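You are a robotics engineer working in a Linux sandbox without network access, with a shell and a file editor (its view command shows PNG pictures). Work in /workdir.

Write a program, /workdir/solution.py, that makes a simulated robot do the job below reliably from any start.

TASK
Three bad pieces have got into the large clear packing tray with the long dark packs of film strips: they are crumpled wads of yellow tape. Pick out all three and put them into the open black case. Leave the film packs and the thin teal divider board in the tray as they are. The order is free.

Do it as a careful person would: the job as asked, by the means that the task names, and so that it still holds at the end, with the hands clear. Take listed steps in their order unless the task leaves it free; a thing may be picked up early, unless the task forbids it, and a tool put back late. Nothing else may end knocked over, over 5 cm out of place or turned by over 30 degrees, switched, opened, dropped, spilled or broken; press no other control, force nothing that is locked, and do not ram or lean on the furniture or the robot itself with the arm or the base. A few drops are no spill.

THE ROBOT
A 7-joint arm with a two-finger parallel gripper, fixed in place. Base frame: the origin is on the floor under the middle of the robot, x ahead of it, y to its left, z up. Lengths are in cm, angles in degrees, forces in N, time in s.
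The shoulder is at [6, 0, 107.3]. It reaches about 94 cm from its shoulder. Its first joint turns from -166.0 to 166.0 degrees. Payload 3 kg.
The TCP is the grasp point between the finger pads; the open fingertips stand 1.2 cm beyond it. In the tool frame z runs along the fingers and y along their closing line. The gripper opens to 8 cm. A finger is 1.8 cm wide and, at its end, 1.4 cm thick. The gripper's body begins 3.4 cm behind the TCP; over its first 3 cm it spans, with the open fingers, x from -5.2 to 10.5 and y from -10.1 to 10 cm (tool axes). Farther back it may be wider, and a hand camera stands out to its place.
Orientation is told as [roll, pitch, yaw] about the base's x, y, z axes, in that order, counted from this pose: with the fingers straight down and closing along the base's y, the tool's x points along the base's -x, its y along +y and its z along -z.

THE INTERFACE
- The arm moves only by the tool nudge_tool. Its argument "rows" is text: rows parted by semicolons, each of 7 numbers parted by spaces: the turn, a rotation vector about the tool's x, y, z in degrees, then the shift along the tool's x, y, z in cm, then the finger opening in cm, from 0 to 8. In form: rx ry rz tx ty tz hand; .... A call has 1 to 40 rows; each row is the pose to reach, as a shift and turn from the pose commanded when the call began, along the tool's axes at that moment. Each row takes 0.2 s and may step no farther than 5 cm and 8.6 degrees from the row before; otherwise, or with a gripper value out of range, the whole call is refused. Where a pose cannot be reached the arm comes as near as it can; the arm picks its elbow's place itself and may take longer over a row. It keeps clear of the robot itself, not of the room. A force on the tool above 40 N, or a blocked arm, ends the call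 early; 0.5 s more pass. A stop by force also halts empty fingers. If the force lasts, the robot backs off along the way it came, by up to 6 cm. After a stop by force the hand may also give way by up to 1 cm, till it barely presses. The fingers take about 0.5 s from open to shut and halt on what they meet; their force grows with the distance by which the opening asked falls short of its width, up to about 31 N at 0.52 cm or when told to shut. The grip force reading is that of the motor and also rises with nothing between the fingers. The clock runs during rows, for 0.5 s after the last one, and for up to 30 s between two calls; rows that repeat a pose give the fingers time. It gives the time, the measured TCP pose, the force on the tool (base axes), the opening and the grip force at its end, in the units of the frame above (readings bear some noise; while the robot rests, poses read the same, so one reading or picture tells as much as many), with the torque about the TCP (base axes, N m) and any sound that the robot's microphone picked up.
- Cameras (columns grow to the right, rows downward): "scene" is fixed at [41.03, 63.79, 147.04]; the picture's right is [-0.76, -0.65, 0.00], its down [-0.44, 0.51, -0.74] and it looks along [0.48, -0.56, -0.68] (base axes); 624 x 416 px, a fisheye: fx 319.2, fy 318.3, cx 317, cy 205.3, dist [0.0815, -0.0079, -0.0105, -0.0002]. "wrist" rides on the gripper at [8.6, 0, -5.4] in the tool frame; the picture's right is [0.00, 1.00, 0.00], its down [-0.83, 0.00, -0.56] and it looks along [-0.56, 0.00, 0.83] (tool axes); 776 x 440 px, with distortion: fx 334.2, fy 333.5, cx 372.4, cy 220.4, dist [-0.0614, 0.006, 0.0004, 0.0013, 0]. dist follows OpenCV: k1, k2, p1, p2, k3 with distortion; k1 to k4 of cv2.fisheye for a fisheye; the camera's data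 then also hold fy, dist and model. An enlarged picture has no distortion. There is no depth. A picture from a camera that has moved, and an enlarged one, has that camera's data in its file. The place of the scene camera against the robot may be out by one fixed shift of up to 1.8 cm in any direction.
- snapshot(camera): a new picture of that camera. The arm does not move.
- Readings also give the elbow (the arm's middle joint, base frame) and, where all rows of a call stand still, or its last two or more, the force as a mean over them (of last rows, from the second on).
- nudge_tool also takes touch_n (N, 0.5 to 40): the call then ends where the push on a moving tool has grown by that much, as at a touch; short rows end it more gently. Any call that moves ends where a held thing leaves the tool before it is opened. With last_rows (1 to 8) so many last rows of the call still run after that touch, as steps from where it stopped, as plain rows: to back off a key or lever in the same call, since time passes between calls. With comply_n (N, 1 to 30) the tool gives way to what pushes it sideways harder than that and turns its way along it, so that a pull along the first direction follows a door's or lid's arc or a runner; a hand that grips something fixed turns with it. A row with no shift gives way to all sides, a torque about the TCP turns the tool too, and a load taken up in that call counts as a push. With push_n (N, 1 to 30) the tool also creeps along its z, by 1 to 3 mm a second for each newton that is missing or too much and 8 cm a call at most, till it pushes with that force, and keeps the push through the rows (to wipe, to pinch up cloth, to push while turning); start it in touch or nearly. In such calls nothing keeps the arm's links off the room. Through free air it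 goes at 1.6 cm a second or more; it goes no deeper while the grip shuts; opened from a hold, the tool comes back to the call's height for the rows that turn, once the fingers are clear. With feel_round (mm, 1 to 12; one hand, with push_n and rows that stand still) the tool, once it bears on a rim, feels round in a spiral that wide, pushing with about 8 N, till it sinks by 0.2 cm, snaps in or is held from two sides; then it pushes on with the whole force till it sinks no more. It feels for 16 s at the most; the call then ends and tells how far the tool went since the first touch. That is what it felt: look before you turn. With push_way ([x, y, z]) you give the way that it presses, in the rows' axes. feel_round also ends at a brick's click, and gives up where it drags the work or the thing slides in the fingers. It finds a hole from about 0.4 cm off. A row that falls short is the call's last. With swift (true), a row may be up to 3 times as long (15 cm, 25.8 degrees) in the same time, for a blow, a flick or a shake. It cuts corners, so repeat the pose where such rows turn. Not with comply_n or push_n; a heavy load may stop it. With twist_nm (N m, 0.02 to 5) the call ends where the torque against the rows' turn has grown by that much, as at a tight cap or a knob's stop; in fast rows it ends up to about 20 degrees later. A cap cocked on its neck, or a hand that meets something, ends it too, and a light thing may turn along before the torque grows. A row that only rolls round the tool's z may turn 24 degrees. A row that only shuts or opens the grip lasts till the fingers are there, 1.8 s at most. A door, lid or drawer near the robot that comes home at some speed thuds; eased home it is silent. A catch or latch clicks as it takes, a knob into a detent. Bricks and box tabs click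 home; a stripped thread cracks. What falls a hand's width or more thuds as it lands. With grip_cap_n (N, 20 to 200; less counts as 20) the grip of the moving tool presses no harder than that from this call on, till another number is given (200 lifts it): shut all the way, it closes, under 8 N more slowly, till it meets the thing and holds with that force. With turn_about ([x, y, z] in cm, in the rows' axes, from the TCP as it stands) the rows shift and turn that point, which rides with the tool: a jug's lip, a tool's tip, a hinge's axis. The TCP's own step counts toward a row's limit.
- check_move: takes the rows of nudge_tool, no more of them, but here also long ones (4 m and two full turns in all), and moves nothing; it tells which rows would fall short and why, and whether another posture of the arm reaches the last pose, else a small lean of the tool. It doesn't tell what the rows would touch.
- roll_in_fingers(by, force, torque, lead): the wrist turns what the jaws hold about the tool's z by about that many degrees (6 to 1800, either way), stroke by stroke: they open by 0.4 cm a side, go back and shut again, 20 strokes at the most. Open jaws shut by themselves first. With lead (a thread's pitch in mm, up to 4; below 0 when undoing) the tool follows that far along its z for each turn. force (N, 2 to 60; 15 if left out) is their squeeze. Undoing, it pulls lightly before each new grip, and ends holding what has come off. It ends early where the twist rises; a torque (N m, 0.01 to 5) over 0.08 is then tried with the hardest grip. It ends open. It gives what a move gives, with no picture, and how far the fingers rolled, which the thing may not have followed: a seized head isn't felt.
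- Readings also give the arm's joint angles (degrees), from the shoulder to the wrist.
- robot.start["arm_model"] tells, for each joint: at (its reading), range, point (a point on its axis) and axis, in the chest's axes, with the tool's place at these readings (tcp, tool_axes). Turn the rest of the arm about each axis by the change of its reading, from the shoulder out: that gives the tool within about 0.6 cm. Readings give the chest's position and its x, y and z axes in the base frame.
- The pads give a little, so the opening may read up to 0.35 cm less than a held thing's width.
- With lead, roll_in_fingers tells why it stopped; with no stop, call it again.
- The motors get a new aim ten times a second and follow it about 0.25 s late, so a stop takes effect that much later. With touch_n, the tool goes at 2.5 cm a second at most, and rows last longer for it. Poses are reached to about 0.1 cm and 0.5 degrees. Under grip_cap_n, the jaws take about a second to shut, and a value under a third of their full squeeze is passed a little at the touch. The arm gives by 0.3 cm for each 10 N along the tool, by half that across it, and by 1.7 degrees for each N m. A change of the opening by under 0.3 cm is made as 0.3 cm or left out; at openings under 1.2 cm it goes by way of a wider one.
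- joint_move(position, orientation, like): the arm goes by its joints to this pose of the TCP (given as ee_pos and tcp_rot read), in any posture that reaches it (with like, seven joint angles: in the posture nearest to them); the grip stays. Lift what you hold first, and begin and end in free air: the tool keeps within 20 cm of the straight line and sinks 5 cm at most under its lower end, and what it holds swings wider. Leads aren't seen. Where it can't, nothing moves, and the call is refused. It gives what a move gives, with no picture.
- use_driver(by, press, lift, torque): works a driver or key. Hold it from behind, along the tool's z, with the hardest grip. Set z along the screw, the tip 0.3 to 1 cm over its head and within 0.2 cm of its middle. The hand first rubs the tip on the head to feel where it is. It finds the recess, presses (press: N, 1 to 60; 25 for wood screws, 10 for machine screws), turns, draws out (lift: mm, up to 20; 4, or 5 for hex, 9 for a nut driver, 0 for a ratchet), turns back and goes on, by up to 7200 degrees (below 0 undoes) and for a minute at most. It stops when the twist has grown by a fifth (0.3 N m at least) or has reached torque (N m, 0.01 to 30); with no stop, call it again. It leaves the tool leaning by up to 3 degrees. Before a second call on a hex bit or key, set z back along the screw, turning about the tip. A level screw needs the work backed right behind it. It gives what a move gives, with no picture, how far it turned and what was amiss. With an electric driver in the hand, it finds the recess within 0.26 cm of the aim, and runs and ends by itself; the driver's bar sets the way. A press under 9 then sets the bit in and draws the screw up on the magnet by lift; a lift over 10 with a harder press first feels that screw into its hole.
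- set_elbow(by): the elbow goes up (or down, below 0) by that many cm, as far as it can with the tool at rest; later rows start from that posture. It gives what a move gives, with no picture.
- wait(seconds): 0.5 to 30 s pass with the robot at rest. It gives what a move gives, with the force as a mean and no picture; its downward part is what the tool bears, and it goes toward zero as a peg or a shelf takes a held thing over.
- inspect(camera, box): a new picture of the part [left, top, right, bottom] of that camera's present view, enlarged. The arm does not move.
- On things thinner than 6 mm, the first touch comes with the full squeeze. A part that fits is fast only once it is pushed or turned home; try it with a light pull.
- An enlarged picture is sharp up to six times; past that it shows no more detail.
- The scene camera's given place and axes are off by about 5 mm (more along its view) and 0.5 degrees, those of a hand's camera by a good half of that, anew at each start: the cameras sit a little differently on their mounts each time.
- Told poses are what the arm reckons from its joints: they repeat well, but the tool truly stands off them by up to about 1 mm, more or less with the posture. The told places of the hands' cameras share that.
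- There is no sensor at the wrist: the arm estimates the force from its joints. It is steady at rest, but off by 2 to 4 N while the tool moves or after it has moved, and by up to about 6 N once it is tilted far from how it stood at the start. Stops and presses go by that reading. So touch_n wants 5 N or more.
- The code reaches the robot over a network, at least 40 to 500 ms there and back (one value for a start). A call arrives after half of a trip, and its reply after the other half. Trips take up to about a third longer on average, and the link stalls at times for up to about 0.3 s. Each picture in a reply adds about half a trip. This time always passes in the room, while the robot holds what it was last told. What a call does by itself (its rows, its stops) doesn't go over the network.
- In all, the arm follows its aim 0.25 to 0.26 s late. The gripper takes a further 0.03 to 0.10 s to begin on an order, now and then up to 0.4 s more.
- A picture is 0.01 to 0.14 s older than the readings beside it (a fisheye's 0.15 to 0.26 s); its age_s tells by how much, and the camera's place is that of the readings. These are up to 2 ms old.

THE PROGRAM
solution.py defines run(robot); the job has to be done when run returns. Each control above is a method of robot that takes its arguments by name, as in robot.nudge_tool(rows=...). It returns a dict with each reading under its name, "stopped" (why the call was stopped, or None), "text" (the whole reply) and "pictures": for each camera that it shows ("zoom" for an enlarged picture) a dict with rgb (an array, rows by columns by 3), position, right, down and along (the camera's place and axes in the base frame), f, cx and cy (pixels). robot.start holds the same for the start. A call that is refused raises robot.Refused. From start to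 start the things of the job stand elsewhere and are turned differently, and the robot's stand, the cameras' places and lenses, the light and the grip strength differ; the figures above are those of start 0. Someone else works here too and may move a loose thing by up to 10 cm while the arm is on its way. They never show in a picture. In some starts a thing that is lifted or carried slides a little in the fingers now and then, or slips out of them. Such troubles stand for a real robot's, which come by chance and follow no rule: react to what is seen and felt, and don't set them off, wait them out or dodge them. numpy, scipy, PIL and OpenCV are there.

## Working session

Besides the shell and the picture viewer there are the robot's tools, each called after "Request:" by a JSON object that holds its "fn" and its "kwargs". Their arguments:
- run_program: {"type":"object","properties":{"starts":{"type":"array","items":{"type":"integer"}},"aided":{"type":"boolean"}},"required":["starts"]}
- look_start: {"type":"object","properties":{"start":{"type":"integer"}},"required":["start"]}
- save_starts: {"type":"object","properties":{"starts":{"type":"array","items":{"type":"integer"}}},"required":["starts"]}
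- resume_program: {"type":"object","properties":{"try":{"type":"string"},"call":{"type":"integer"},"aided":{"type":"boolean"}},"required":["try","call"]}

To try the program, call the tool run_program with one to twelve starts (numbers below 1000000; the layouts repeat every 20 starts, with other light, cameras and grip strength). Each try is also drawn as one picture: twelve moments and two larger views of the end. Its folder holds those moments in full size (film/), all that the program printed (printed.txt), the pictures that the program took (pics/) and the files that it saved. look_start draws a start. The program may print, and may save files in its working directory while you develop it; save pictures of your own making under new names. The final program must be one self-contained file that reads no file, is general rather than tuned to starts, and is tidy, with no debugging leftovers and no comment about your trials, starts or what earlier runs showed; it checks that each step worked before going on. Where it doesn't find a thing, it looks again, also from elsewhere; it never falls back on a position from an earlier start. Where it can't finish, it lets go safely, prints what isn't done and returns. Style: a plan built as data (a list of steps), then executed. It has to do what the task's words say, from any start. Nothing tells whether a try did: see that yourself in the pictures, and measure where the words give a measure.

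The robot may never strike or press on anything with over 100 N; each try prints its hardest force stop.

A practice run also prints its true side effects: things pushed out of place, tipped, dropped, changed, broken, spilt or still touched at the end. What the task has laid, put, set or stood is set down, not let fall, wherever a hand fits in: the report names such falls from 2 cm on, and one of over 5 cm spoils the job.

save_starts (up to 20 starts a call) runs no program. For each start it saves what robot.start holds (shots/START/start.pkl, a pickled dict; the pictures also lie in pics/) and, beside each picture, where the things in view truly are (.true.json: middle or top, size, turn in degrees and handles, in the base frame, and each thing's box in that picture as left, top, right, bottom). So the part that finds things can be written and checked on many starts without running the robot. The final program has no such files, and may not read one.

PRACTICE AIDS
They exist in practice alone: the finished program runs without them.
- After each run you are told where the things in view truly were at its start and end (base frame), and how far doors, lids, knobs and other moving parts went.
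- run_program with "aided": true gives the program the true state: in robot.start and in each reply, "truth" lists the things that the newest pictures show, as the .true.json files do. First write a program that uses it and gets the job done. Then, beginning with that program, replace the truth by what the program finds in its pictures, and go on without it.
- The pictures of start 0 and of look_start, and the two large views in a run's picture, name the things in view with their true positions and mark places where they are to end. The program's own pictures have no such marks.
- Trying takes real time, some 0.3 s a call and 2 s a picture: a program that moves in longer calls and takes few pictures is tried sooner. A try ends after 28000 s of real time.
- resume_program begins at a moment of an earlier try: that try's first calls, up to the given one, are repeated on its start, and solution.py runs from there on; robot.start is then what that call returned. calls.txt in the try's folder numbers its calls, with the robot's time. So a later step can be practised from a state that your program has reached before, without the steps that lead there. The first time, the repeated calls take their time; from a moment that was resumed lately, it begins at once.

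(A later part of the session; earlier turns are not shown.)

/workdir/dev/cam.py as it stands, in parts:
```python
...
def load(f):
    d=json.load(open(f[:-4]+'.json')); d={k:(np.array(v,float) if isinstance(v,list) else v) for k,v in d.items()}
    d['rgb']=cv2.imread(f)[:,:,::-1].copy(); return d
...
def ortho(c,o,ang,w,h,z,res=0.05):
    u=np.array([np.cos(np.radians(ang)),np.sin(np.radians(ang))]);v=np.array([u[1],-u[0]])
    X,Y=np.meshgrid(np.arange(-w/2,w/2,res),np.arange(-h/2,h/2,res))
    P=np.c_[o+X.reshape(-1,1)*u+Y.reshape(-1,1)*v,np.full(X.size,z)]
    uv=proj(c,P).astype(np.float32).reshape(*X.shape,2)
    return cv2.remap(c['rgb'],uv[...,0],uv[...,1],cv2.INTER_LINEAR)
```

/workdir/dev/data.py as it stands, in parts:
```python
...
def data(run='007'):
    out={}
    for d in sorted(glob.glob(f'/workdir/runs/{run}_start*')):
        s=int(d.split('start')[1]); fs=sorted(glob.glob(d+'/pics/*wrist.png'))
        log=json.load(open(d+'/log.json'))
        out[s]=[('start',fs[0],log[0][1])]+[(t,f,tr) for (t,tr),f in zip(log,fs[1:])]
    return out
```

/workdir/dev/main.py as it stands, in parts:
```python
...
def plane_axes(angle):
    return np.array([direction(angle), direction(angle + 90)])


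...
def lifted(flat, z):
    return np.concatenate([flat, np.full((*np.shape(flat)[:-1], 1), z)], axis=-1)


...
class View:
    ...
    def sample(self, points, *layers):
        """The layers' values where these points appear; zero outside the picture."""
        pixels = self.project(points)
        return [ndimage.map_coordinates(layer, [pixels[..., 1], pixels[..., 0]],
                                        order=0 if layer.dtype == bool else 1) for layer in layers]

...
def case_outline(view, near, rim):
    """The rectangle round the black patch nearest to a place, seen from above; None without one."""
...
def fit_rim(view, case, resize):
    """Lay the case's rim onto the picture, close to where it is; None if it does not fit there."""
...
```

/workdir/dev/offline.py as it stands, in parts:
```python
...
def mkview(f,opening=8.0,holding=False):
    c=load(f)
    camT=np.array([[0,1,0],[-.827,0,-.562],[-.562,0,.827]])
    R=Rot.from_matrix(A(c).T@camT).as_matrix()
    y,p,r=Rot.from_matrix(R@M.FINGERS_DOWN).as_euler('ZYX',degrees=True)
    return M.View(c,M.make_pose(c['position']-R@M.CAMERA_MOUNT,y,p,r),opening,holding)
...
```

```bash
cd /workdir && cat dev/offline.py dev/data.py dev/cam.py dev/mo.py; ls runs | head -80
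```

```text
import sys,time; sys.path.insert(0,'/workdir/dev')
from data import *
import main as M
from scipy.spatial.transform import Rotation as Rot
np.set_printoptions(linewidth=200,precision=2,suppress=True)
def mkview(f,opening=8.0,holding=False):
    c=load(f)
    camT=np.array([[0,1,0],[-.827,0,-.562],[-.562,0,.827]])
    R=Rot.from_matrix(A(c).T@camT).as_matrix()
    y,p,r=Rot.from_matrix(R@M.FINGERS_DOWN).as_euler('ZYX',degrees=True)
    return M.View(c,M.make_pose(c['position']-R@M.CAMERA_MOUNT,y,p,r),opening,holding)
if __name__=='__main__':
  D=data()
  for s in sorted(D):
    V=[mkview(f,3.8 if t[0]=='h' else 8, t[0]=='h') for t,f,tr in D[s]]
    tr=D[s][1][2]; W=np.array([x['centre'] for x in tr if x['name'][0]=='w'])
    lv=M.wad_level(V[:3]); fp=0; n=[]
    for v in V:
        ws=v.wads(lv); n.append(len(ws)); fp+=sum(np.linalg.norm(W-w.centre,axis=1).min()>2 for w in ws)
    T=lambda i:[x for x in D[s][i][2] if x['name'][0]=='s'][0]
    bb=M.black_boxes(V[1:3],lv+2.5)
    print(s,'lv %.2f'%lv,n,'fp',fp,'boxes',[(b-T(1)['centre'][:2]).round(1).tolist() for b in bb])
    fits=[];rays=[]
    for i in (6,7):
        o=M.case_outline(V[i],T(i)['centre'][:2],lv+6); f=M.fit_rim(V[i],o,True); fits.append(f)
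        d=np.array([f.x,f.y,f.rim])-V[i].eye; rays.append((V[i].eye,d/np.linalg.norm(d)))
    P,g=M.meeting_point(*rays); sc=(V[7].eye[2]-P[2])/(V[7].eye[2]-lv-6)
    L,Wd=sc*np.mean([f[3:5] for f in fits],axis=0)
    case=M.Case(P[0],P[1],f.yaw,L,Wd,P[2]); out=[]
    for i in (8,9,10):
        h=M.fit_rim(V[i],case,False)
        out.append(None if h is None else (((np.array(h[:2])-T(i)['centre'][:2])@M.plane_axes(45).T).round(1).tolist(),M.rim_contrast(V[i],[h])[0][0].round(2).tolist()))
    print('   ',(P-[*T(6)['centre'][:2],82.1]),'%.2f %.2f yaw %.1f'%(L,Wd,f.yaw%180),M.rim_contrast(V[7],[f])[0][0],out)
import json,glob,sys
sys.path.insert(0,'/workdir/dev')
from cam import *
def data(run='007'):
    out={}
    for d in sorted(glob.glob(f'/workdir/runs/{run}_start*')):
        s=int(d.split('start')[1]); fs=sorted(glob.glob(d+'/pics/*wrist.png'))
        log=json.load(open(d+'/log.json'))
        out[s]=[('start',fs[0],log[0][1])]+[(t,f,tr) for (t,tr),f in zip(log,fs[1:])]
    return out
import numpy as np, cv2, json
def load(f):
    d=json.load(open(f[:-4]+'.json')); d={k:(np.array(v,float) if isinstance(v,list) else v) for k,v in d.items()}
    d['rgb']=cv2.imread(f)[:,:,::-1].copy(); return d
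def K(c): return np.array([[c['f'],0,c['cx']],[0,c.get('fy',c['f']),c['cy']],[0,0,1.]])
def A(c): return np.array([c['right'],c['down'],c['along']])
def proj(c,P):
    q=(np.asarray(P,float).reshape(-1,3)-c['position'])@A(c).T
    return cv2.projectPoints(q,np.zeros(3),np.zeros(3),K(c),c.get('dist',np.zeros(5)))[0].reshape(-1,2)
def ray(c,uv):
    n=cv2.undistortPoints(np.array(uv,float).reshape(-1,1,2),K(c),c.get('dist',np.zeros(5))).reshape(-1,2)
    d=np.c_[n,np.ones(len(n))]@A(c); return d/np.linalg.norm(d,axis=1)[:,None]
def onz(c,uv,z):
    d=ray(c,uv); return c['position']+d*((z-c['position'][2])/d[:,2])[:,None]
def tri(obs):
    M=np.zeros((3,3));b=np.zeros(3)
    for c,uv in obs:
        d=ray(c,uv)[0];P=np.eye(3)-np.outer(d,d);M+=P;b+=P@c['position']
    return np.linalg.solve(M,b)
def ortho(c,o,ang,w,h,z,res=0.05):
    u=np.array([np.cos(np.radians(ang)),np.sin(np.radians(ang))]);v=np.array([u[1],-u[0]])
    X,Y=np.meshgrid(np.arange(-w/2,w/2,res),np.arange(-h/2,h/2,res))
    P=np.c_[o+X.reshape(-1,1)*u+Y.reshape(-1,1)*v,np.full(X.size,z)]
    uv=proj(c,P).astype(np.float32).reshape(*X.shape,2)
    return cv2.remap(c['rgb'],uv[...,0],uv[...,1],cv2.INTER_LINEAR)
import sys,cv2,numpy as np
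# usage: mo.py out cols scale files...
out,cols,sc=sys.argv[1],int(sys.argv[2]),float(sys.argv[3])
ims=[]
for f in sys.argv[4:]:
    im=cv2.imread(f); 
    im=cv2.resize(im,(int(776*sc),int(440*sc)),interpolation=cv2.INTER_AREA)
    cv2.putText(im,'/'.join(f.split('/')[-3::2])[:-4],(5,15),0,0.5,(0,0,255),1); ims.append(im)
while len(ims)%cols: ims.append(np.zeros_like(ims[0]))
cv2.imwrite(out,np.vstack([np.hstack(ims[i:i+cols]) for i in range(0,len(ims),cols)]))
002_start21
003_start5
004_start5
005_start5
006_start5
007_start0
007_start1
007_start10
007_start13
007_start16
007_start2
007_start3
007_start4
007_start6
007_start7
007_start8
007_start9
008_start5
```

```bash
cd /workdir && sed -n 316,560p dev/main.py
```

```text
def rim_contrast(view, cases):
    """For each case and side: how much lighter the rim is than the inside, and how much is in view."""
    x, y, yaw, length, width, rim = (column[:, None, None] for column in np.transpose(cases))
    normals = np.array([(1, 0), (-1, 0), (0, 1), (0, -1)], float)[:, None]
    square = normals + np.linspace(-0.8, 0.8, 15)[:, None] * normals[..., ::-1]
    cos, sin = np.cos(np.radians(yaw)), np.sin(np.radians(yaw))
    samples = []
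    for offset in (0.17, -0.22):
        a = square[..., 0] * length / 2 + offset * normals[..., 0]
        b = square[..., 1] * width / 2 + offset * normals[..., 1]
        points = np.stack([x + a * cos - b * sin, y + a * sin + b * cos, rim + 0 * a], -1)
        samples.append(view.sample(points, view.grey, view.clear, view.tinted))
    (edge, edge_seen, _), (inside, inside_seen, tinted) = samples
    seen = edge_seen & inside_seen
    contrast = np.clip(np.log((edge + 4) / (inside + 4)), -0.1, np.where(edge < 115, 0.6, 0.25))
    contrast *= seen * (inside < 75) * np.where(tinted, 0.5, 1.0)
    return contrast.sum(axis=2) / np.maximum(seen.sum(axis=2), 1), seen.mean(axis=2)


def fit_rim(view, case, resize):
    """Lay the case's rim onto the picture, close to where it is; None if it does not fit there."""
    def best(case, shifts_along, shifts_across, turns, longer=(0,), wider=(0,)):
        steps = np.array(list(product(shifts_along, shifts_across, turns, longer, wider)))
        cases = np.array(case) + np.column_stack([steps[:, :2] @ plane_axes(case.yaw), steps[:, 2:],
                                                  np.zeros(len(steps))])
        contrast, seen = rim_contrast(view, cases)
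        return Case(*cases[np.argmax((contrast * np.sqrt(seen)).sum(axis=1))])

    coarse, fine = np.linspace(-1.2, 1.2, 17), np.linspace(-0.15, 0.15, 7)
    for _ in range(2 if resize else 0):
        case = best(case, coarse, [0], [-2, -1, 0, 1, 2], longer=1.5 * coarse)
        case = best(case, [0], coarse, [-2, -1, 0, 1, 2], wider=1.5 * coarse)
    case = best(case, coarse, coarse, np.arange(-4, 4.1))
    case = best(case, fine, fine, np.linspace(-0.6, 0.6, 5))
    if resize:
        case = best(case, fine, [0], [0], longer=2 * fine)
        case = best(case, [0], fine, [0], wider=2 * fine)
    contrast, seen = (values[0] for values in rim_contrast(view, [case]))
    judged = seen > 0.3
    fits = judged.sum() >= (4 if resize else 3) and contrast[judged].min() > 0.1 and contrast[judged].mean() > 0.2
    return case if fits and CASE_SPAN[0] < case.width <= case.length < CASE_SPAN[1] else None


def in_case(case, points, margin=0.0):
    local = np.abs((points[..., :2] - case[:2]) @ plane_axes(case.yaw).T)
    return (local[..., 0] < case.length / 2 + margin) & (local[..., 1] < case.width / 2 + margin)


def finger_obstacles(view, wad):
    """A raster round a wad with the distance to packs, other wads and the tray's wall."""
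    grid = Grid(wad.centre, 11, 0.15)
    black, yellow, tinted, grey, clear = view.sample(
        lifted(grid.points, wad.centre[2] + 0.7), view.black, view.yellow, view.tinted, view.grey, view.clear)
    own = np.linalg.norm(grid.local, axis=-1) < np.linalg.norm(wad.outline, axis=1).max() + 0.4
    things = grid.opened((black | yellow) & clear & ~own, 0.25)
    table = grid.opened(tinted & (grey < 105) & clear & ~yellow & ~black, 1.0)
    around = ndimage.binary_dilation(own, iterations=5) & ~own
    if table[around].mean() > 0.4:
        wall = grid.opened(~tinted & ~black & (grey < 170) & clear, 0.8)
    else:
        wall = grid.gap_to(table) < TRAY_WALL
    return grid, grid.gap_to(things) - grid.gap_to(~things), grid.gap_to(wall) - grid.gap_to(~wall)


# ---------------------------------------------------------------- the arm

class Arm:
    """Absolute poses on top of the robot's relative rows."""

    def __init__(self, robot):
        self.robot, self.state = robot, robot.start
        self.shoulder = np.add(self.state["chest position"], self.state["arm_model"]["point"][1])
        self.hand = FULL_OPEN       # the opening asked for
        self.holding = False

    @property
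    def pose(self):
        roll, pitch, yaw = self.state["tcp_rot"]
        return make_pose(self.state["ee_pos"], yaw, pitch, roll)

    @property
    def opening(self):
        return self.state["gripper_width"]

    def overreach(self, positions, axes):
        """How far the wrist would lie beyond the arm's length."""
        back = positions - WRIST_BACK * axes[:, 2] - self.shoulder
        along = back @ axes[:, 2]
        aside = np.sqrt(np.maximum((back ** 2).sum(axis=-1) - along ** 2, 0))
        return np.hypot(along, aside - WRIST_ASIDE) - ARM_LENGTH

    def within_reach(self, pose):
        """The pose, drawn toward the shoulder as far as the arm's length needs."""
        pose, axes = pose.copy(), tool_axes(*pose[3:])
        for _ in range(3):
            pose[:2] -= max(self.overreach(pose[:3], axes), 0) * direction(heading(pose[:3] - self.shoulder))
        return pose

    def send(self, rows, **options):
        text = "; ".join(" ".join(f"{value:.3f}" for value in (*row, self.hand)) for row in rows)
        self.state = self.robot.nudge_tool(rows=text, **options)
        if self.holding and self.opening < 1.2:
            self.holding = False
            raise Setback("the wad slipped out of the fingers")

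    def glide(self, target, pace, **options):
        """Go straight toward a pose; tells whether something stopped the move."""
        start = self.pose
        change = target - start
        count = int(max(np.linalg.norm(change[:3]) / pace, np.linalg.norm(change[3:]) / TURN_PACE)) + 1
        path = [self.within_reach(start + change * (k + 1) / count) for k in range(count)]
        for first in range(0, count, MAX_ROWS):
            here = self.pose
            back = tool_axes(*here[3:]).T
            self.send([(*Rotation.from_matrix(back @ tool_axes(*pose[3:])).as_rotvec(degrees=True),
                        *back @ (pose[:3] - here[:3])) for pose in path[first:first + MAX_ROWS]], **options)
            if self.state["stopped"]:
                return True
        return False

    def go(self, target, pace=TRAVEL_PACE):
        """Go to a pose through free air and make sure of having arrived."""
        target = self.within_reach(target)
        for _ in range(2):
            if self.glide(target, pace):
                reason = self.state["stopped"]
                self.send([np.zeros(6)] * 2)
                raise Setback(f"the move was stopped: {reason}")
            miss = self.pose - target
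            if np.linalg.norm(miss[:3]) < 0.4 and np.linalg.norm(miss[3:]) < 2:
                return
        raise Setback("the arm fell short of its pose")

    def feel_down(self, target, expected):
        """Sink gently toward a pose till a touch; one above the expected height is felt for twice."""
        for _ in range(2):
            touched = self.glide(target, FEEL_PACE, touch_n=TOUCH_N)
            if not touched or self.pose[2] < expected:
                break
        return touched

    def grip(self, opening):
        self.hand = opening
        self.holding = False
        self.send([np.zeros(6)] * 2)

    def view(self, picture=None):
        picture = picture or self.robot.snapshot(camera="wrist")["pictures"]["wrist"]
        return View(picture, self.pose, self.opening, self.holding)

    def sees_wad_in_fingers(self):
        view, pose = self.view(), self.pose
        between = np.array(list(product(np.linspace(-1, 1, 7), np.linspace(-0.8, 0.8, 5), [0.0])))
        return view.sample(pose[:3] + between @ tool_axes(*pose[3:]).T, view.yellow)[0].mean() > 0.4


# ---------------------------------------------------------------- the job

class Job:
    """What is known of the work, and the steps that do it."""

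    def __init__(self, robot):
        self.arm = Arm(robot)
        self.first_view = self.arm.view(robot.start["pictures"]["wrist"])
        self.bearing = heading(self.arm.pose)
        self.level = None           # height of the middle of a wad that lies in the tray
        self.loose = []             # places of the wads outside the case
        self.case = None
        self.case_places = []       # where the case may be, till it has been measured
        self.contents = np.zeros((0, 2))    # yellow points in the case, in its frame
        self.wad_areas = []
        self.counted = 0            # wads seen in the case
        self.done = 0               # wads taken as put away
        self.failed_grasps = []
        self.grasp = self.spot = self.picked_at = None

    @property
    def floor(self):
        return self.level - WAD_HEIGHT / 2

    @property
    def travel_height(self):
        return self.case.rim + 5 if self.case else self.level + 18 if self.level else self.arm.pose[2]

    # -------- getting about

    def rise(self):
        pose = self.arm.pose
        if pose[2] < self.travel_height - 0.5:
            self.arm.go(at_height(pose, self.travel_height), pace=1.8)

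    def travel(self, target, opening=FULL_OPEN):
        """Up, across above the case's rim, and down to the target."""
        self.rise()
        if not self.arm.holding:
            self.arm.hand = opening
        self.arm.go(at_height(target, max(target[2], self.travel_height)))
        if target[2] < self.arm.pose[2] - 0.5:
            self.arm.go(target, pace=1.8)

    def look_down(self, place, z, yaws):
        """A view from straight above a place, in the handiest of the yaws."""
        eye = np.array([place[0], place[1], z + LOOK_HEIGHT])
        options = [(yaw, 0) for yaw in yaws] + [(heading(eye) + turn, 200) for turn in range(-90, 181, 30)]
        poses = [(camera_pose(eye, yaw, LOOK_PITCH), cost) for yaw, cost in options]

        def effort(option):
            pose, cost = option
            return cost + abs(pose[3] - self.arm.pose[3]) + 150 * distance(pose, self.arm.within_reach(pose))

        self.travel(min((option for option in poses if yaw_allowed(option[0][3], option[0])), key=effort)[0])
        return self.arm.view()

    def sweep(self, stations):
        """Views of the table from high up, one for each station."""
        height = self.level + 45 if self.level else self.arm.shoulder[2] + 14
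        for turn, radius in stations:
            bearing = np.clip(self.bearing + turn, -70, 110)
            self.travel(camera_pose(lifted(self.arm.shoulder[:2] + radius * direction(bearing), height), bearing, 16))
            yield self.arm.view()

    # -------- finding things

    def loose_wads(self, view, z):
        return [wad for wad in view.wads(z) if np.linalg.norm(wad.centre[:2]) < 105
                and not (self.case and in_case(self.case, wad.centre))]

    def note_wads(self, view):
        for wad in self.loose_wads(view, self.level):
            if all(distance(wad.centre, known) > 2.8 for known in self.loose):
                self.loose.append(wad.centre)

    def survey(self):
        """Find the wads' height and rough places, and where the case may be."""
        if self.case:
            return
        rays = [self.first_view.lump_ray(lump) for lump in self.first_view.yellow_lumps()]
        if rays:
            self.bearing = float(np.median([heading(eye + 45 * ray) for eye, ray in rays]))
        views = []
        for view in self.sweep(STATIONS):
            views.append(view)
            level = wad_level([self.first_view] + views) if len(views) > 1 else None
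            if level is None:
```

```bash
cd /workdir && python dev/offline.py
```

```text
0 lv 76.12 [1, 3, 3, 3, 2, 2, 0, 0, 0, 0, 0] fp 0 boxes [[0.8, 0.1]]
    [ 0.2  -0.3   0.15] 18.06 13.09 yaw 45.0 [0.51 0.42 0.55 0.35] [([0.3, -0.4], [0.21, 0.6, 0.0, 0.39]), None, ([0.5, 0.2], [0.54, 0.6, 0.57, 0.0])]
1 lv 76.46 [3, 3, 3, 3, 2, 2, 0, 0, 0, 0, 0] fp 0 boxes [[1.5, -0.6]]
    [0.03 0.05 0.83] 18.13 13.14 yaw 46.0 [0.51 0.41 0.58 0.35] [([0.1, -0.4], [0.58, 0.54, 0.0, 0.31]), ([0.1, 0.7], [0.51, 0.54, 0.0, 0.19]), ([0.0, 0.3], [0.6, 0.6, 0.56, 0.0])]
2 lv 75.89 [2, 3, 3, 3, 2, 2, 0, 0, 0, 0, 0] fp 0 boxes [[1.1, -0.1]]
    [-0.01  0.24  0.81] 17.15 12.60 yaw 44.6 [0.5  0.43 0.54 0.36] [([0.4, -0.5], [0.29, 0.57, 0.0, 0.41]), None, ([0.3, 0.9], [0.6, 0.25, 0.59, 0.0])]
3 lv 75.78 [3, 3, 3, 3, 2, 2, 0, 0, 0, 0, 0] fp 0 boxes [[0.9, 0.2], [-61.2, 44.5]]
    [0.15 0.02 0.47] 17.67 12.87 yaw 45.0 [0.5  0.45 0.57 0.37] [([0.4, -0.4], [0.18, 0.55, 0.0, 0.41]), None, ([0.2, 0.9], [0.6, 0.25, 0.6, 0.0])]
4 lv 75.98 [3, 3, 3, 3, 2, 2, 0, 0, 0, 0, 0] fp 0 boxes [[2.0, -0.2]]
    [0.05 0.34 0.55] 17.96 13.05 yaw 45.0 [0.5  0.43 0.55 0.37] [None, None, None]
6 lv 75.33 [3, 3, 3, 3, 2, 2, 0, 0, 0, 0, 0] fp 0 boxes [[2.4, -0.5]]
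    [0.23 0.46 0.58] 17.20 12.66 yaw 44.7 [0.48 0.42 0.52 0.32] [None, None, None]
7 lv 76.14 [3, 3, 3, 3, 2, 2, 0, 0, 0, 0, 0] fp 0 boxes [[0.9, 0.2]]
    [-0.05  0.1   0.46] 18.11 13.06 yaw 45.1 [0.48 0.41 0.55 0.34] [None, None, None]
8 lv 76.61 [2, 3, 3, 3, 1, 2, 0, 0, 0, 0, 0] fp 0 boxes [[1.0, -0.4]]
    [0.31 0.   1.23] 17.57 12.76 yaw 45.0 [0.53 0.45 0.59 0.37] [None, None, None]
9 lv 75.85 [3, 3, 3, 3, 2, 2, 0, 0, 0, 0, 0] fp 0 boxes [[1.4, -0.4]]
    [-0.13  0.26  0.52] 17.64 12.84 yaw 45.0 [0.5  0.46 0.55 0.35] [([0.1, -0.1], [0.6, 0.57, 0.0, 0.41]), ([-0.1, -0.1], [0.56, 0.6, 0.0, 0.31]), ([0.1, 0.3], [0.6, 0.6, 0.59, 0.0])]
10 lv 75.67 [3, 3, 3, 3, 2, 2, 0, 0, 0, 0, 0] fp 0 boxes [[1.7, -0.1]]
    [ 0.25 -0.09  0.38] 17.63 12.85 yaw 45.3 [0.5  0.44 0.54 0.37] [None, ([-0.4, -0.5], [0.6, 0.17, 0.0, 0.37]), ([0.4, 0.5], [0.56, 0.42, 0.58, 0.0])]
13 lv 75.92 [3, 3, 3, 3, 2, 2, 0, 0, 0, 0, 0] fp 0 boxes [[1.5, -0.1]]
    [-0.    0.18  1.21] 16.95 12.51 yaw 44.7 [0.5  0.45 0.57 0.35] [None, None, ([0.5, 0.9], [0.6, 0.25, 0.6, 0.0])]
16 lv 76.16 [2, 3, 3, 3, 2, 2, 0, 0, 0, 0, 0] fp 0 boxes [[0.9, -0.4]]
    [ 0.27 -0.03  0.31] 18.06 13.05 yaw 45.0 [0.51 0.44 0.58 0.35] [([0.3, -0.4], [0.58, 0.59, 0.0, 0.4]), ([0.3, -0.4], [0.35, 0.58, 0.0, 0.39]), ([0.2, 0.4], [0.6, 0.6, 0.6, 0.0])]
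```

```bash
cd /workdir && cat > dev/t1.py <<'E'
from offline import *
D=data()
for s in sorted(D):
    T=[x for x in D[s][6][2] if x['name'][0]=='s'][0]
    c=load(D[s][6][1]); c2=load(D[s][7][1])
    print(s,T, c['f'],c['position'],c2['position'])
E
cd dev && python t1.py
```

```text
0 {'name': 'storage case', 'centre': [80.6, 18.4, 78.3], 'size': [19.0, 14.0, 7.6], 'yaw': 45.0, 'tilt': 0, 'foot_top_z': [74.5, 82.1]} 334.2 [ 84.33  21.93 105.06] [ 77.12  14.8  105.15]
1 {'name': 'storage case', 'centre': [77.1, 11.6, 78.3], 'size': [19.0, 14.0, 7.6], 'yaw': -134.0, 'tilt': 0, 'foot_top_z': [74.5, 82.1]} 334.2 [ 80.72  14.94 105.06] [ 73.66   7.99 105.15]
2 {'name': 'storage case', 'centre': [80.6, 4.2, 78.3], 'size': [19.0, 14.0, 7.6], 'yaw': 45.0, 'tilt': 0, 'foot_top_z': [74.5, 82.1]} 334.2 [ 84.21   7.69 105.13] [ 76.86   0.67 105.05]
3 {'name': 'storage case', 'centre': [77.1, 14.9, 78.3], 'size': [19.0, 14.0, 7.6], 'yaw': 45.0, 'tilt': 0, 'foot_top_z': [74.5, 82.1]} 334.2 [ 80.64  18.7  105.11] [ 73.41  11.4  105.14]
4 {'name': 'storage case', 'centre': [84.1, 14.8, 78.3], 'size': [19.0, 14.0, 7.6], 'yaw': 45.0, 'tilt': 0, 'foot_top_z': [74.5, 82.1]} 334.2 [ 87.72  18.41 105.24] [ 80.64  11.31 105.16]
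6 {'name': 'storage case', 'centre': [80.6, 4.2, 78.3], 'size': [19.0, 14.0, 7.6], 'yaw': 45.0, 'tilt': 0, 'foot_top_z': [74.5, 82.1]} 334.2 [ 84.04   7.53 104.97] [ 76.85   0.69 105.14]
7 {'name': 'storage case', 'centre': [77.1, 14.9, 78.3], 'size': [19.0, 14.0, 7.6], 'yaw': 45.0, 'tilt': 0, 'foot_top_z': [74.5, 82.1]} 334.2 [ 80.5   18.47 105.18] [ 73.41  11.3  105.11]
8 {'name': 'storage case', 'centre': [84.1, 14.9, 78.3], 'size': [19.0, 14.0, 7.6], 'yaw': 45.0, 'tilt': 0, 'foot_top_z': [74.5, 82.1]} 334.2 [ 87.79  18.44 104.97] [ 80.61  11.43 105.07]
9 {'name': 'storage case', 'centre': [80.6, 11.3, 78.3], 'size': [19.0, 14.0, 7.6], 'yaw': 45.0, 'tilt': 0, 'foot_top_z': [74.5, 82.1]} 334.2 [ 84.17  14.81 105.31] [ 77.01   7.59 105.02]
10 {'name': 'storage case', 'centre': [80.6, 4.2, 78.3], 'size': [19.0, 14.0, 7.6], 'yaw': 45.0, 'tilt': 0, 'foot_top_z': [74.5, 82.1]} 334.2 [ 84.25   7.6  105.17] [ 77.07   0.63 105.11]
13 {'name': 'storage case', 'centre': [80.6, 11.3, 78.3], 'size': [19.0, 14.0, 7.6], 'yaw': 45.0, 'tilt': 0, 'foot_top_z': [74.5, 82.1]} 334.2 [ 84.36  14.85 105.09] [ 77.09   7.89 105.11]
16 {'name': 'storage case', 'centre': [84.1, 14.8, 78.3], 'size': [19.0, 14.0, 7.6], 'yaw': 45.0, 'tilt': 0, 'foot_top_z': [74.5, 82.1]} 334.2 [ 87.7   18.3  105.14] [ 80.51  11.13 105.22]
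```

```bash
cd /workdir/dev && cat > t1.py <<'E'
from offline import *
D=data()
rows=[]
for s in (13,1):
    T=[x for x in D[s][6][2] if x['name'][0]=='s'][0]
    ims=[]
    for i in (6,7):
        c=load(D[s][i][1]); print(s,c['f'],c['fy'],c['cx'],c['cy'],c['dist'])
        im=ortho(c,np.array(T['centre'][:2]),T['yaw'],24,18,82.1,0.035)[:,:,::-1]
        im=(255*(im/255.)**0.5).astype(np.uint8).copy()
        h,w=im.shape[:2]
        for L,W,col in ((19,14,(0,0,255)),(18.2,13.2,(0,255,0))):
            for sx in (-1,1):
              for sy in (-1,1):
                p=np.array([w/2+sx*L/2/.035,h/2+sy*W/2/.035])
                cv2.line(im,tuple(p.astype(int)),tuple((p-[sx*60,0]).astype(int)),col,1)
                cv2.line(im,tuple(p.astype(int)),tuple((p-[0,sy*60]).astype(int)),col,1)
        ims.append(im)
    rows.append(np.hstack(ims))
cv2.imwrite('a.png',np.vstack(rows))
E
python t1.py
```

```text
13 334.2 333.5 372.4 220.4 [-0.06  0.01  0.    0.    0.  ]
13 334.2 333.5 372.4 220.4 [-0.06  0.01  0.    0.    0.  ]
1 334.2 333.5 372.4 220.4 [-0.06  0.01  0.    0.    0.  ]
1 334.2 333.5 372.4 220.4 [-0.06  0.01  0.    0.    0.  ]
```

View /workdir/dev/a.png

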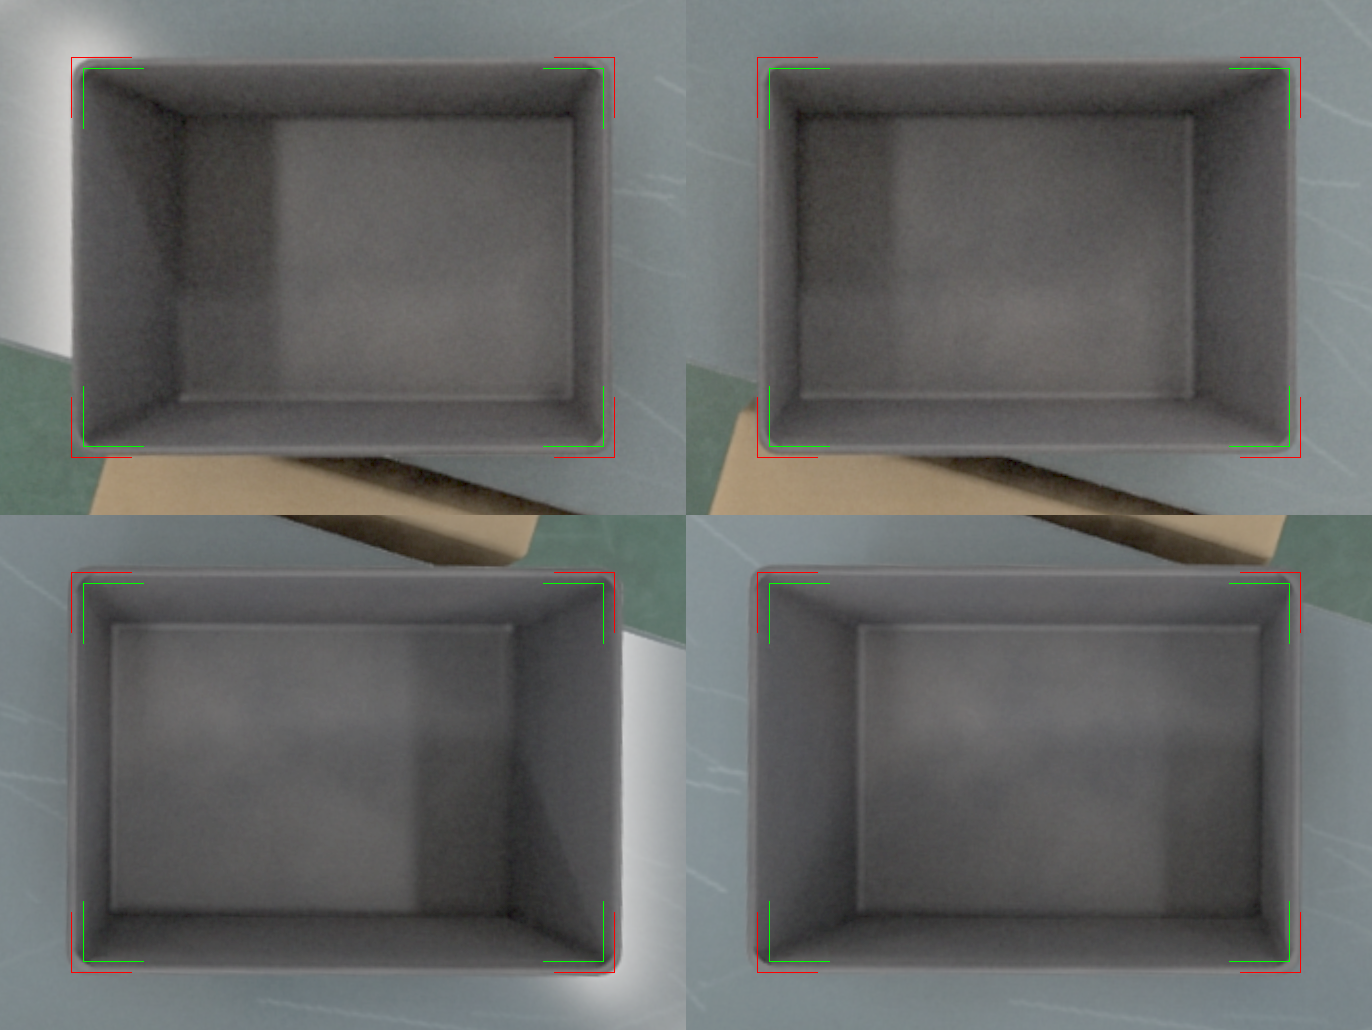

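```bash
cd /workdir/dev && cat > t1.py <<'E'
from offline import *
D=data()
for s in sorted(D):
    T=[x for x in D[s][6][2] if x['name'][0]=='s'][0]
    out=[]
    for i in (6,7):
        v=mkview(D[s][i][1])
        o=M.case_outline(v,T['centre'][:2],82.1); f=M.fit_rim(v,o,True)
        for g in (o,f):
            d=(np.array(g[:2])-T['centre'][:2])@M.plane_axes(45).T
            out.append(np.array([d[0]-g.length/2,d[0]+g.length/2,d[1]-g.width/2,d[1]+g.width/2]))
    print(s,'outline',out[0],out[2],'fit',out[1],out[3])
E
python t1.py
```

```text
0 outline [-8.96  9.08 -7.17  6.15] [-9.13  8.85 -7.3   6.16] fit [-9.16  8.98 -6.95  6.24] [-9.15  9.06 -6.93  6.2 ]
1 outline [-9.42  9.42 -7.15  6.87] [-9.28  9.7  -7.15  6.87] fit [-9.57  9.26 -6.78  6.8 ] [-9.17  9.68 -6.78  6.8 ]
2 outline [-8.85  9.28 -6.73  6.73] [-9.13  8.99 -6.87  6.73] fit [-9.1   9.02 -6.35  6.75] [-9.03  9.1  -6.35  6.7 ]
3 outline [-8.85  9.28 -7.15  6.45] [-9.13  9.13 -7.3   6.45] fit [-9.05  9.08 -6.63  6.42] [-8.77  9.17 -6.72  6.47]
4 outline [-8.85  9.56 -6.87  6.87] [-8.99  9.56 -6.87  6.87] fit [-9.    9.31 -6.5   6.9 ] [-8.89  9.66 -6.45  6.95]
6 outline [-8.43  9.56 -6.73  6.73] [-8.85  9.28 -7.15  6.73] fit [-8.58  9.31 -6.35  6.65] [-8.06  9.4  -6.25  6.63]
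7 outline [-8.99  9.28 -6.87  6.73] [-9.28  9.13 -6.87  6.73] fit [-9.25  9.14 -6.55  6.7 ] [-9.12  9.39 -6.56  6.82]
8 outline [-9.13  9.42 -7.44  6.59] [-9.13  9.56 -7.3   6.59] fit [-9.4   9.28 -7.01  6.56] [-8.82  9.75 -6.92  6.51]
9 outline [-8.99  9.13 -6.73  6.73] [-9.13  9.13 -6.73  6.87] fit [-9.09  9.03 -6.27  6.87] [-8.77  9.17 -6.25  6.9 ]
10 outline [-8.71  9.28 -7.58  6.31] [-9.13  8.99 -7.58  6.31] fit [-8.97  9.04 -6.78  6.2 ] [-8.98  9.14 -6.73  6.36]
13 outline [-9.13  9.13 -7.15  6.73] [-9.28  9.13 -7.01  6.87] fit [-9.28  8.98 -6.52  6.69] [-8.33  9.18 -6.47  6.73]
16 outline [-8.85  9.42 -7.15  6.31] [-9.13  9.28 -7.15  6.45] fit [-9.05  9.22 -6.84  6.39] [-8.68  9.43 -6.83  6.42]
```

```bash
cd /workdir/dev && cat > t1.py <<'E'
from offline import *
import matplotlib; matplotlib.use('Agg'); import matplotlib.pyplot as plt
D=data()
fig,ax=plt.subplots(6,4,figsize=(16,13))
for r,(s,i) in enumerate([(13,6),(13,7),(1,7),(6,7),(13,8),(13,10)]):
    T=[x for x in D[s][i][2] if x['name'][0]=='s'][0]
    c=load(D[s][i][1]); v=mkview(D[s][i][1]); L=np.log(c['rgb'].astype(np.float32)+4)
    ax_=M.plane_axes(45 if s!=1 else 46)
    for k,n in enumerate([(1,0),(-1,0),(0,1),(0,-1)]):
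        n=np.array(n,float); t=n[::-1]
        off=np.arange(-2,1.5,0.04)
        for u0,u1 in ((-.8,-.3),(-.25,.25),(.3,.8)):
            u=np.linspace(u0,u1,30)
            P=((n+u[:,None]*t)*[9.5,7])[:,None]+off[None,:,None]*n
            P=M.lifted(np.array(T['centre'][:2])+P@ax_,82.1)
            g,ch=v.sample(P,L.mean(2),L[...,1]-(L[...,0]+L[...,2])/2)
            ax[r,k].plot(off,g.mean(0),'k'); ax[r,k].plot(off,3+5*ch.mean(0),'g')
        ax[r,k].set_ylim(2.5,5.3); ax[r,k].set_title(f'{s} {i} {n}'); ax[r,k].grid()
plt.tight_layout(); plt.savefig('a.png',dpi=85)
E
python t1.py
```

```text
Traceback (most recent call last):
  File "/workdir/dev/t1.py", line 2, in <module>
    import matplotlib; matplotlib.use('Agg'); import matplotlib.pyplot as plt
    ^^^^^^^^^^^^^^^^^
ModuleNotFoundError: No module named 'matplotlib'
```

View /workdir/dev/a.png

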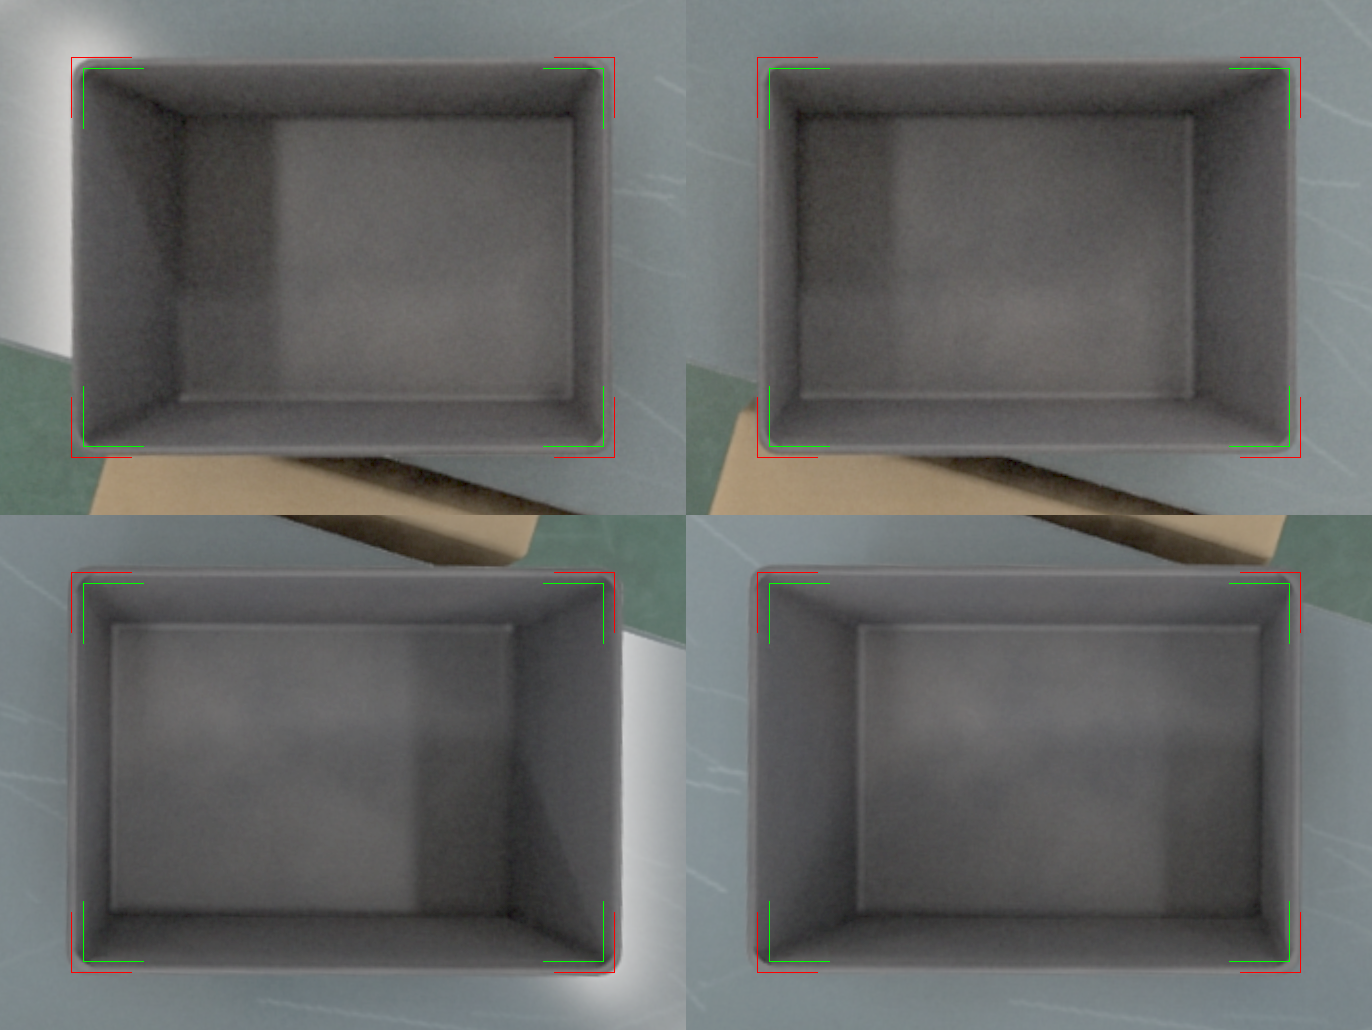

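```bash
cd /workdir/dev && cat > t1.py <<'E'
from offline import *
D=data()
W,H=300,170
img=np.full((H*6,W*4,3),255,np.uint8)
for r,(s,i) in enumerate([(13,6),(13,7),(1,7),(6,7),(13,8),(13,10)]):
    T=[x for x in D[s][i][2] if x['name'][0]=='s'][0]
    c=load(D[s][i][1]); v=mkview(D[s][i][1]); L=np.log(c['rgb'].astype(np.float32)+4)
    ax_=M.plane_axes(45 if s!=1 else 46)
    for k,n in enumerate([(1,0),(-1,0),(0,1),(0,-1)]):
        n=np.array(n,float); t=n[::-1]
        off=np.arange(-2,1.5,0.04); sub=img[r*H:(r+1)*H,k*W:(k+1)*W]
        X=lambda o:(o+2)/3.5*W; Y=lambda g:H-(g-2.6)/2.4*H
        for o in (-2,-1,0,1): cv2.line(sub,(int(X(o)),0),(int(X(o)),H),(200,200,200) if o else (0,0,255))
        cv2.rectangle(sub,(0,0),(W,H),(0,0,0))
        for u0,u1 in ((-.8,-.3),(-.25,.25),(.3,.8)):
            u=np.linspace(u0,u1,30)
            P=((n+u[:,None]*t)*[9.5,7])[:,None]+off[None,:,None]*n
            P=M.lifted(np.array(T['centre'][:2])+P@ax_,82.1)
            g,ch=v.sample(P,L.mean(2),L[...,1]-(L[...,0]+L[...,2])/2)
            for y,col in ((g.mean(0),(0,0,0)),(3+5*ch.mean(0),(0,160,0))):
                cv2.polylines(sub,[np.c_[X(off),Y(y)].astype(np.int32)],False,col,1,cv2.LINE_AA)
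        cv2.putText(sub,f'{s} {i} {n}',(5,15),0,.45,(255,0,0))
cv2.imwrite('a.png',img)
E
python t1.py
```

```text
(no output)
```

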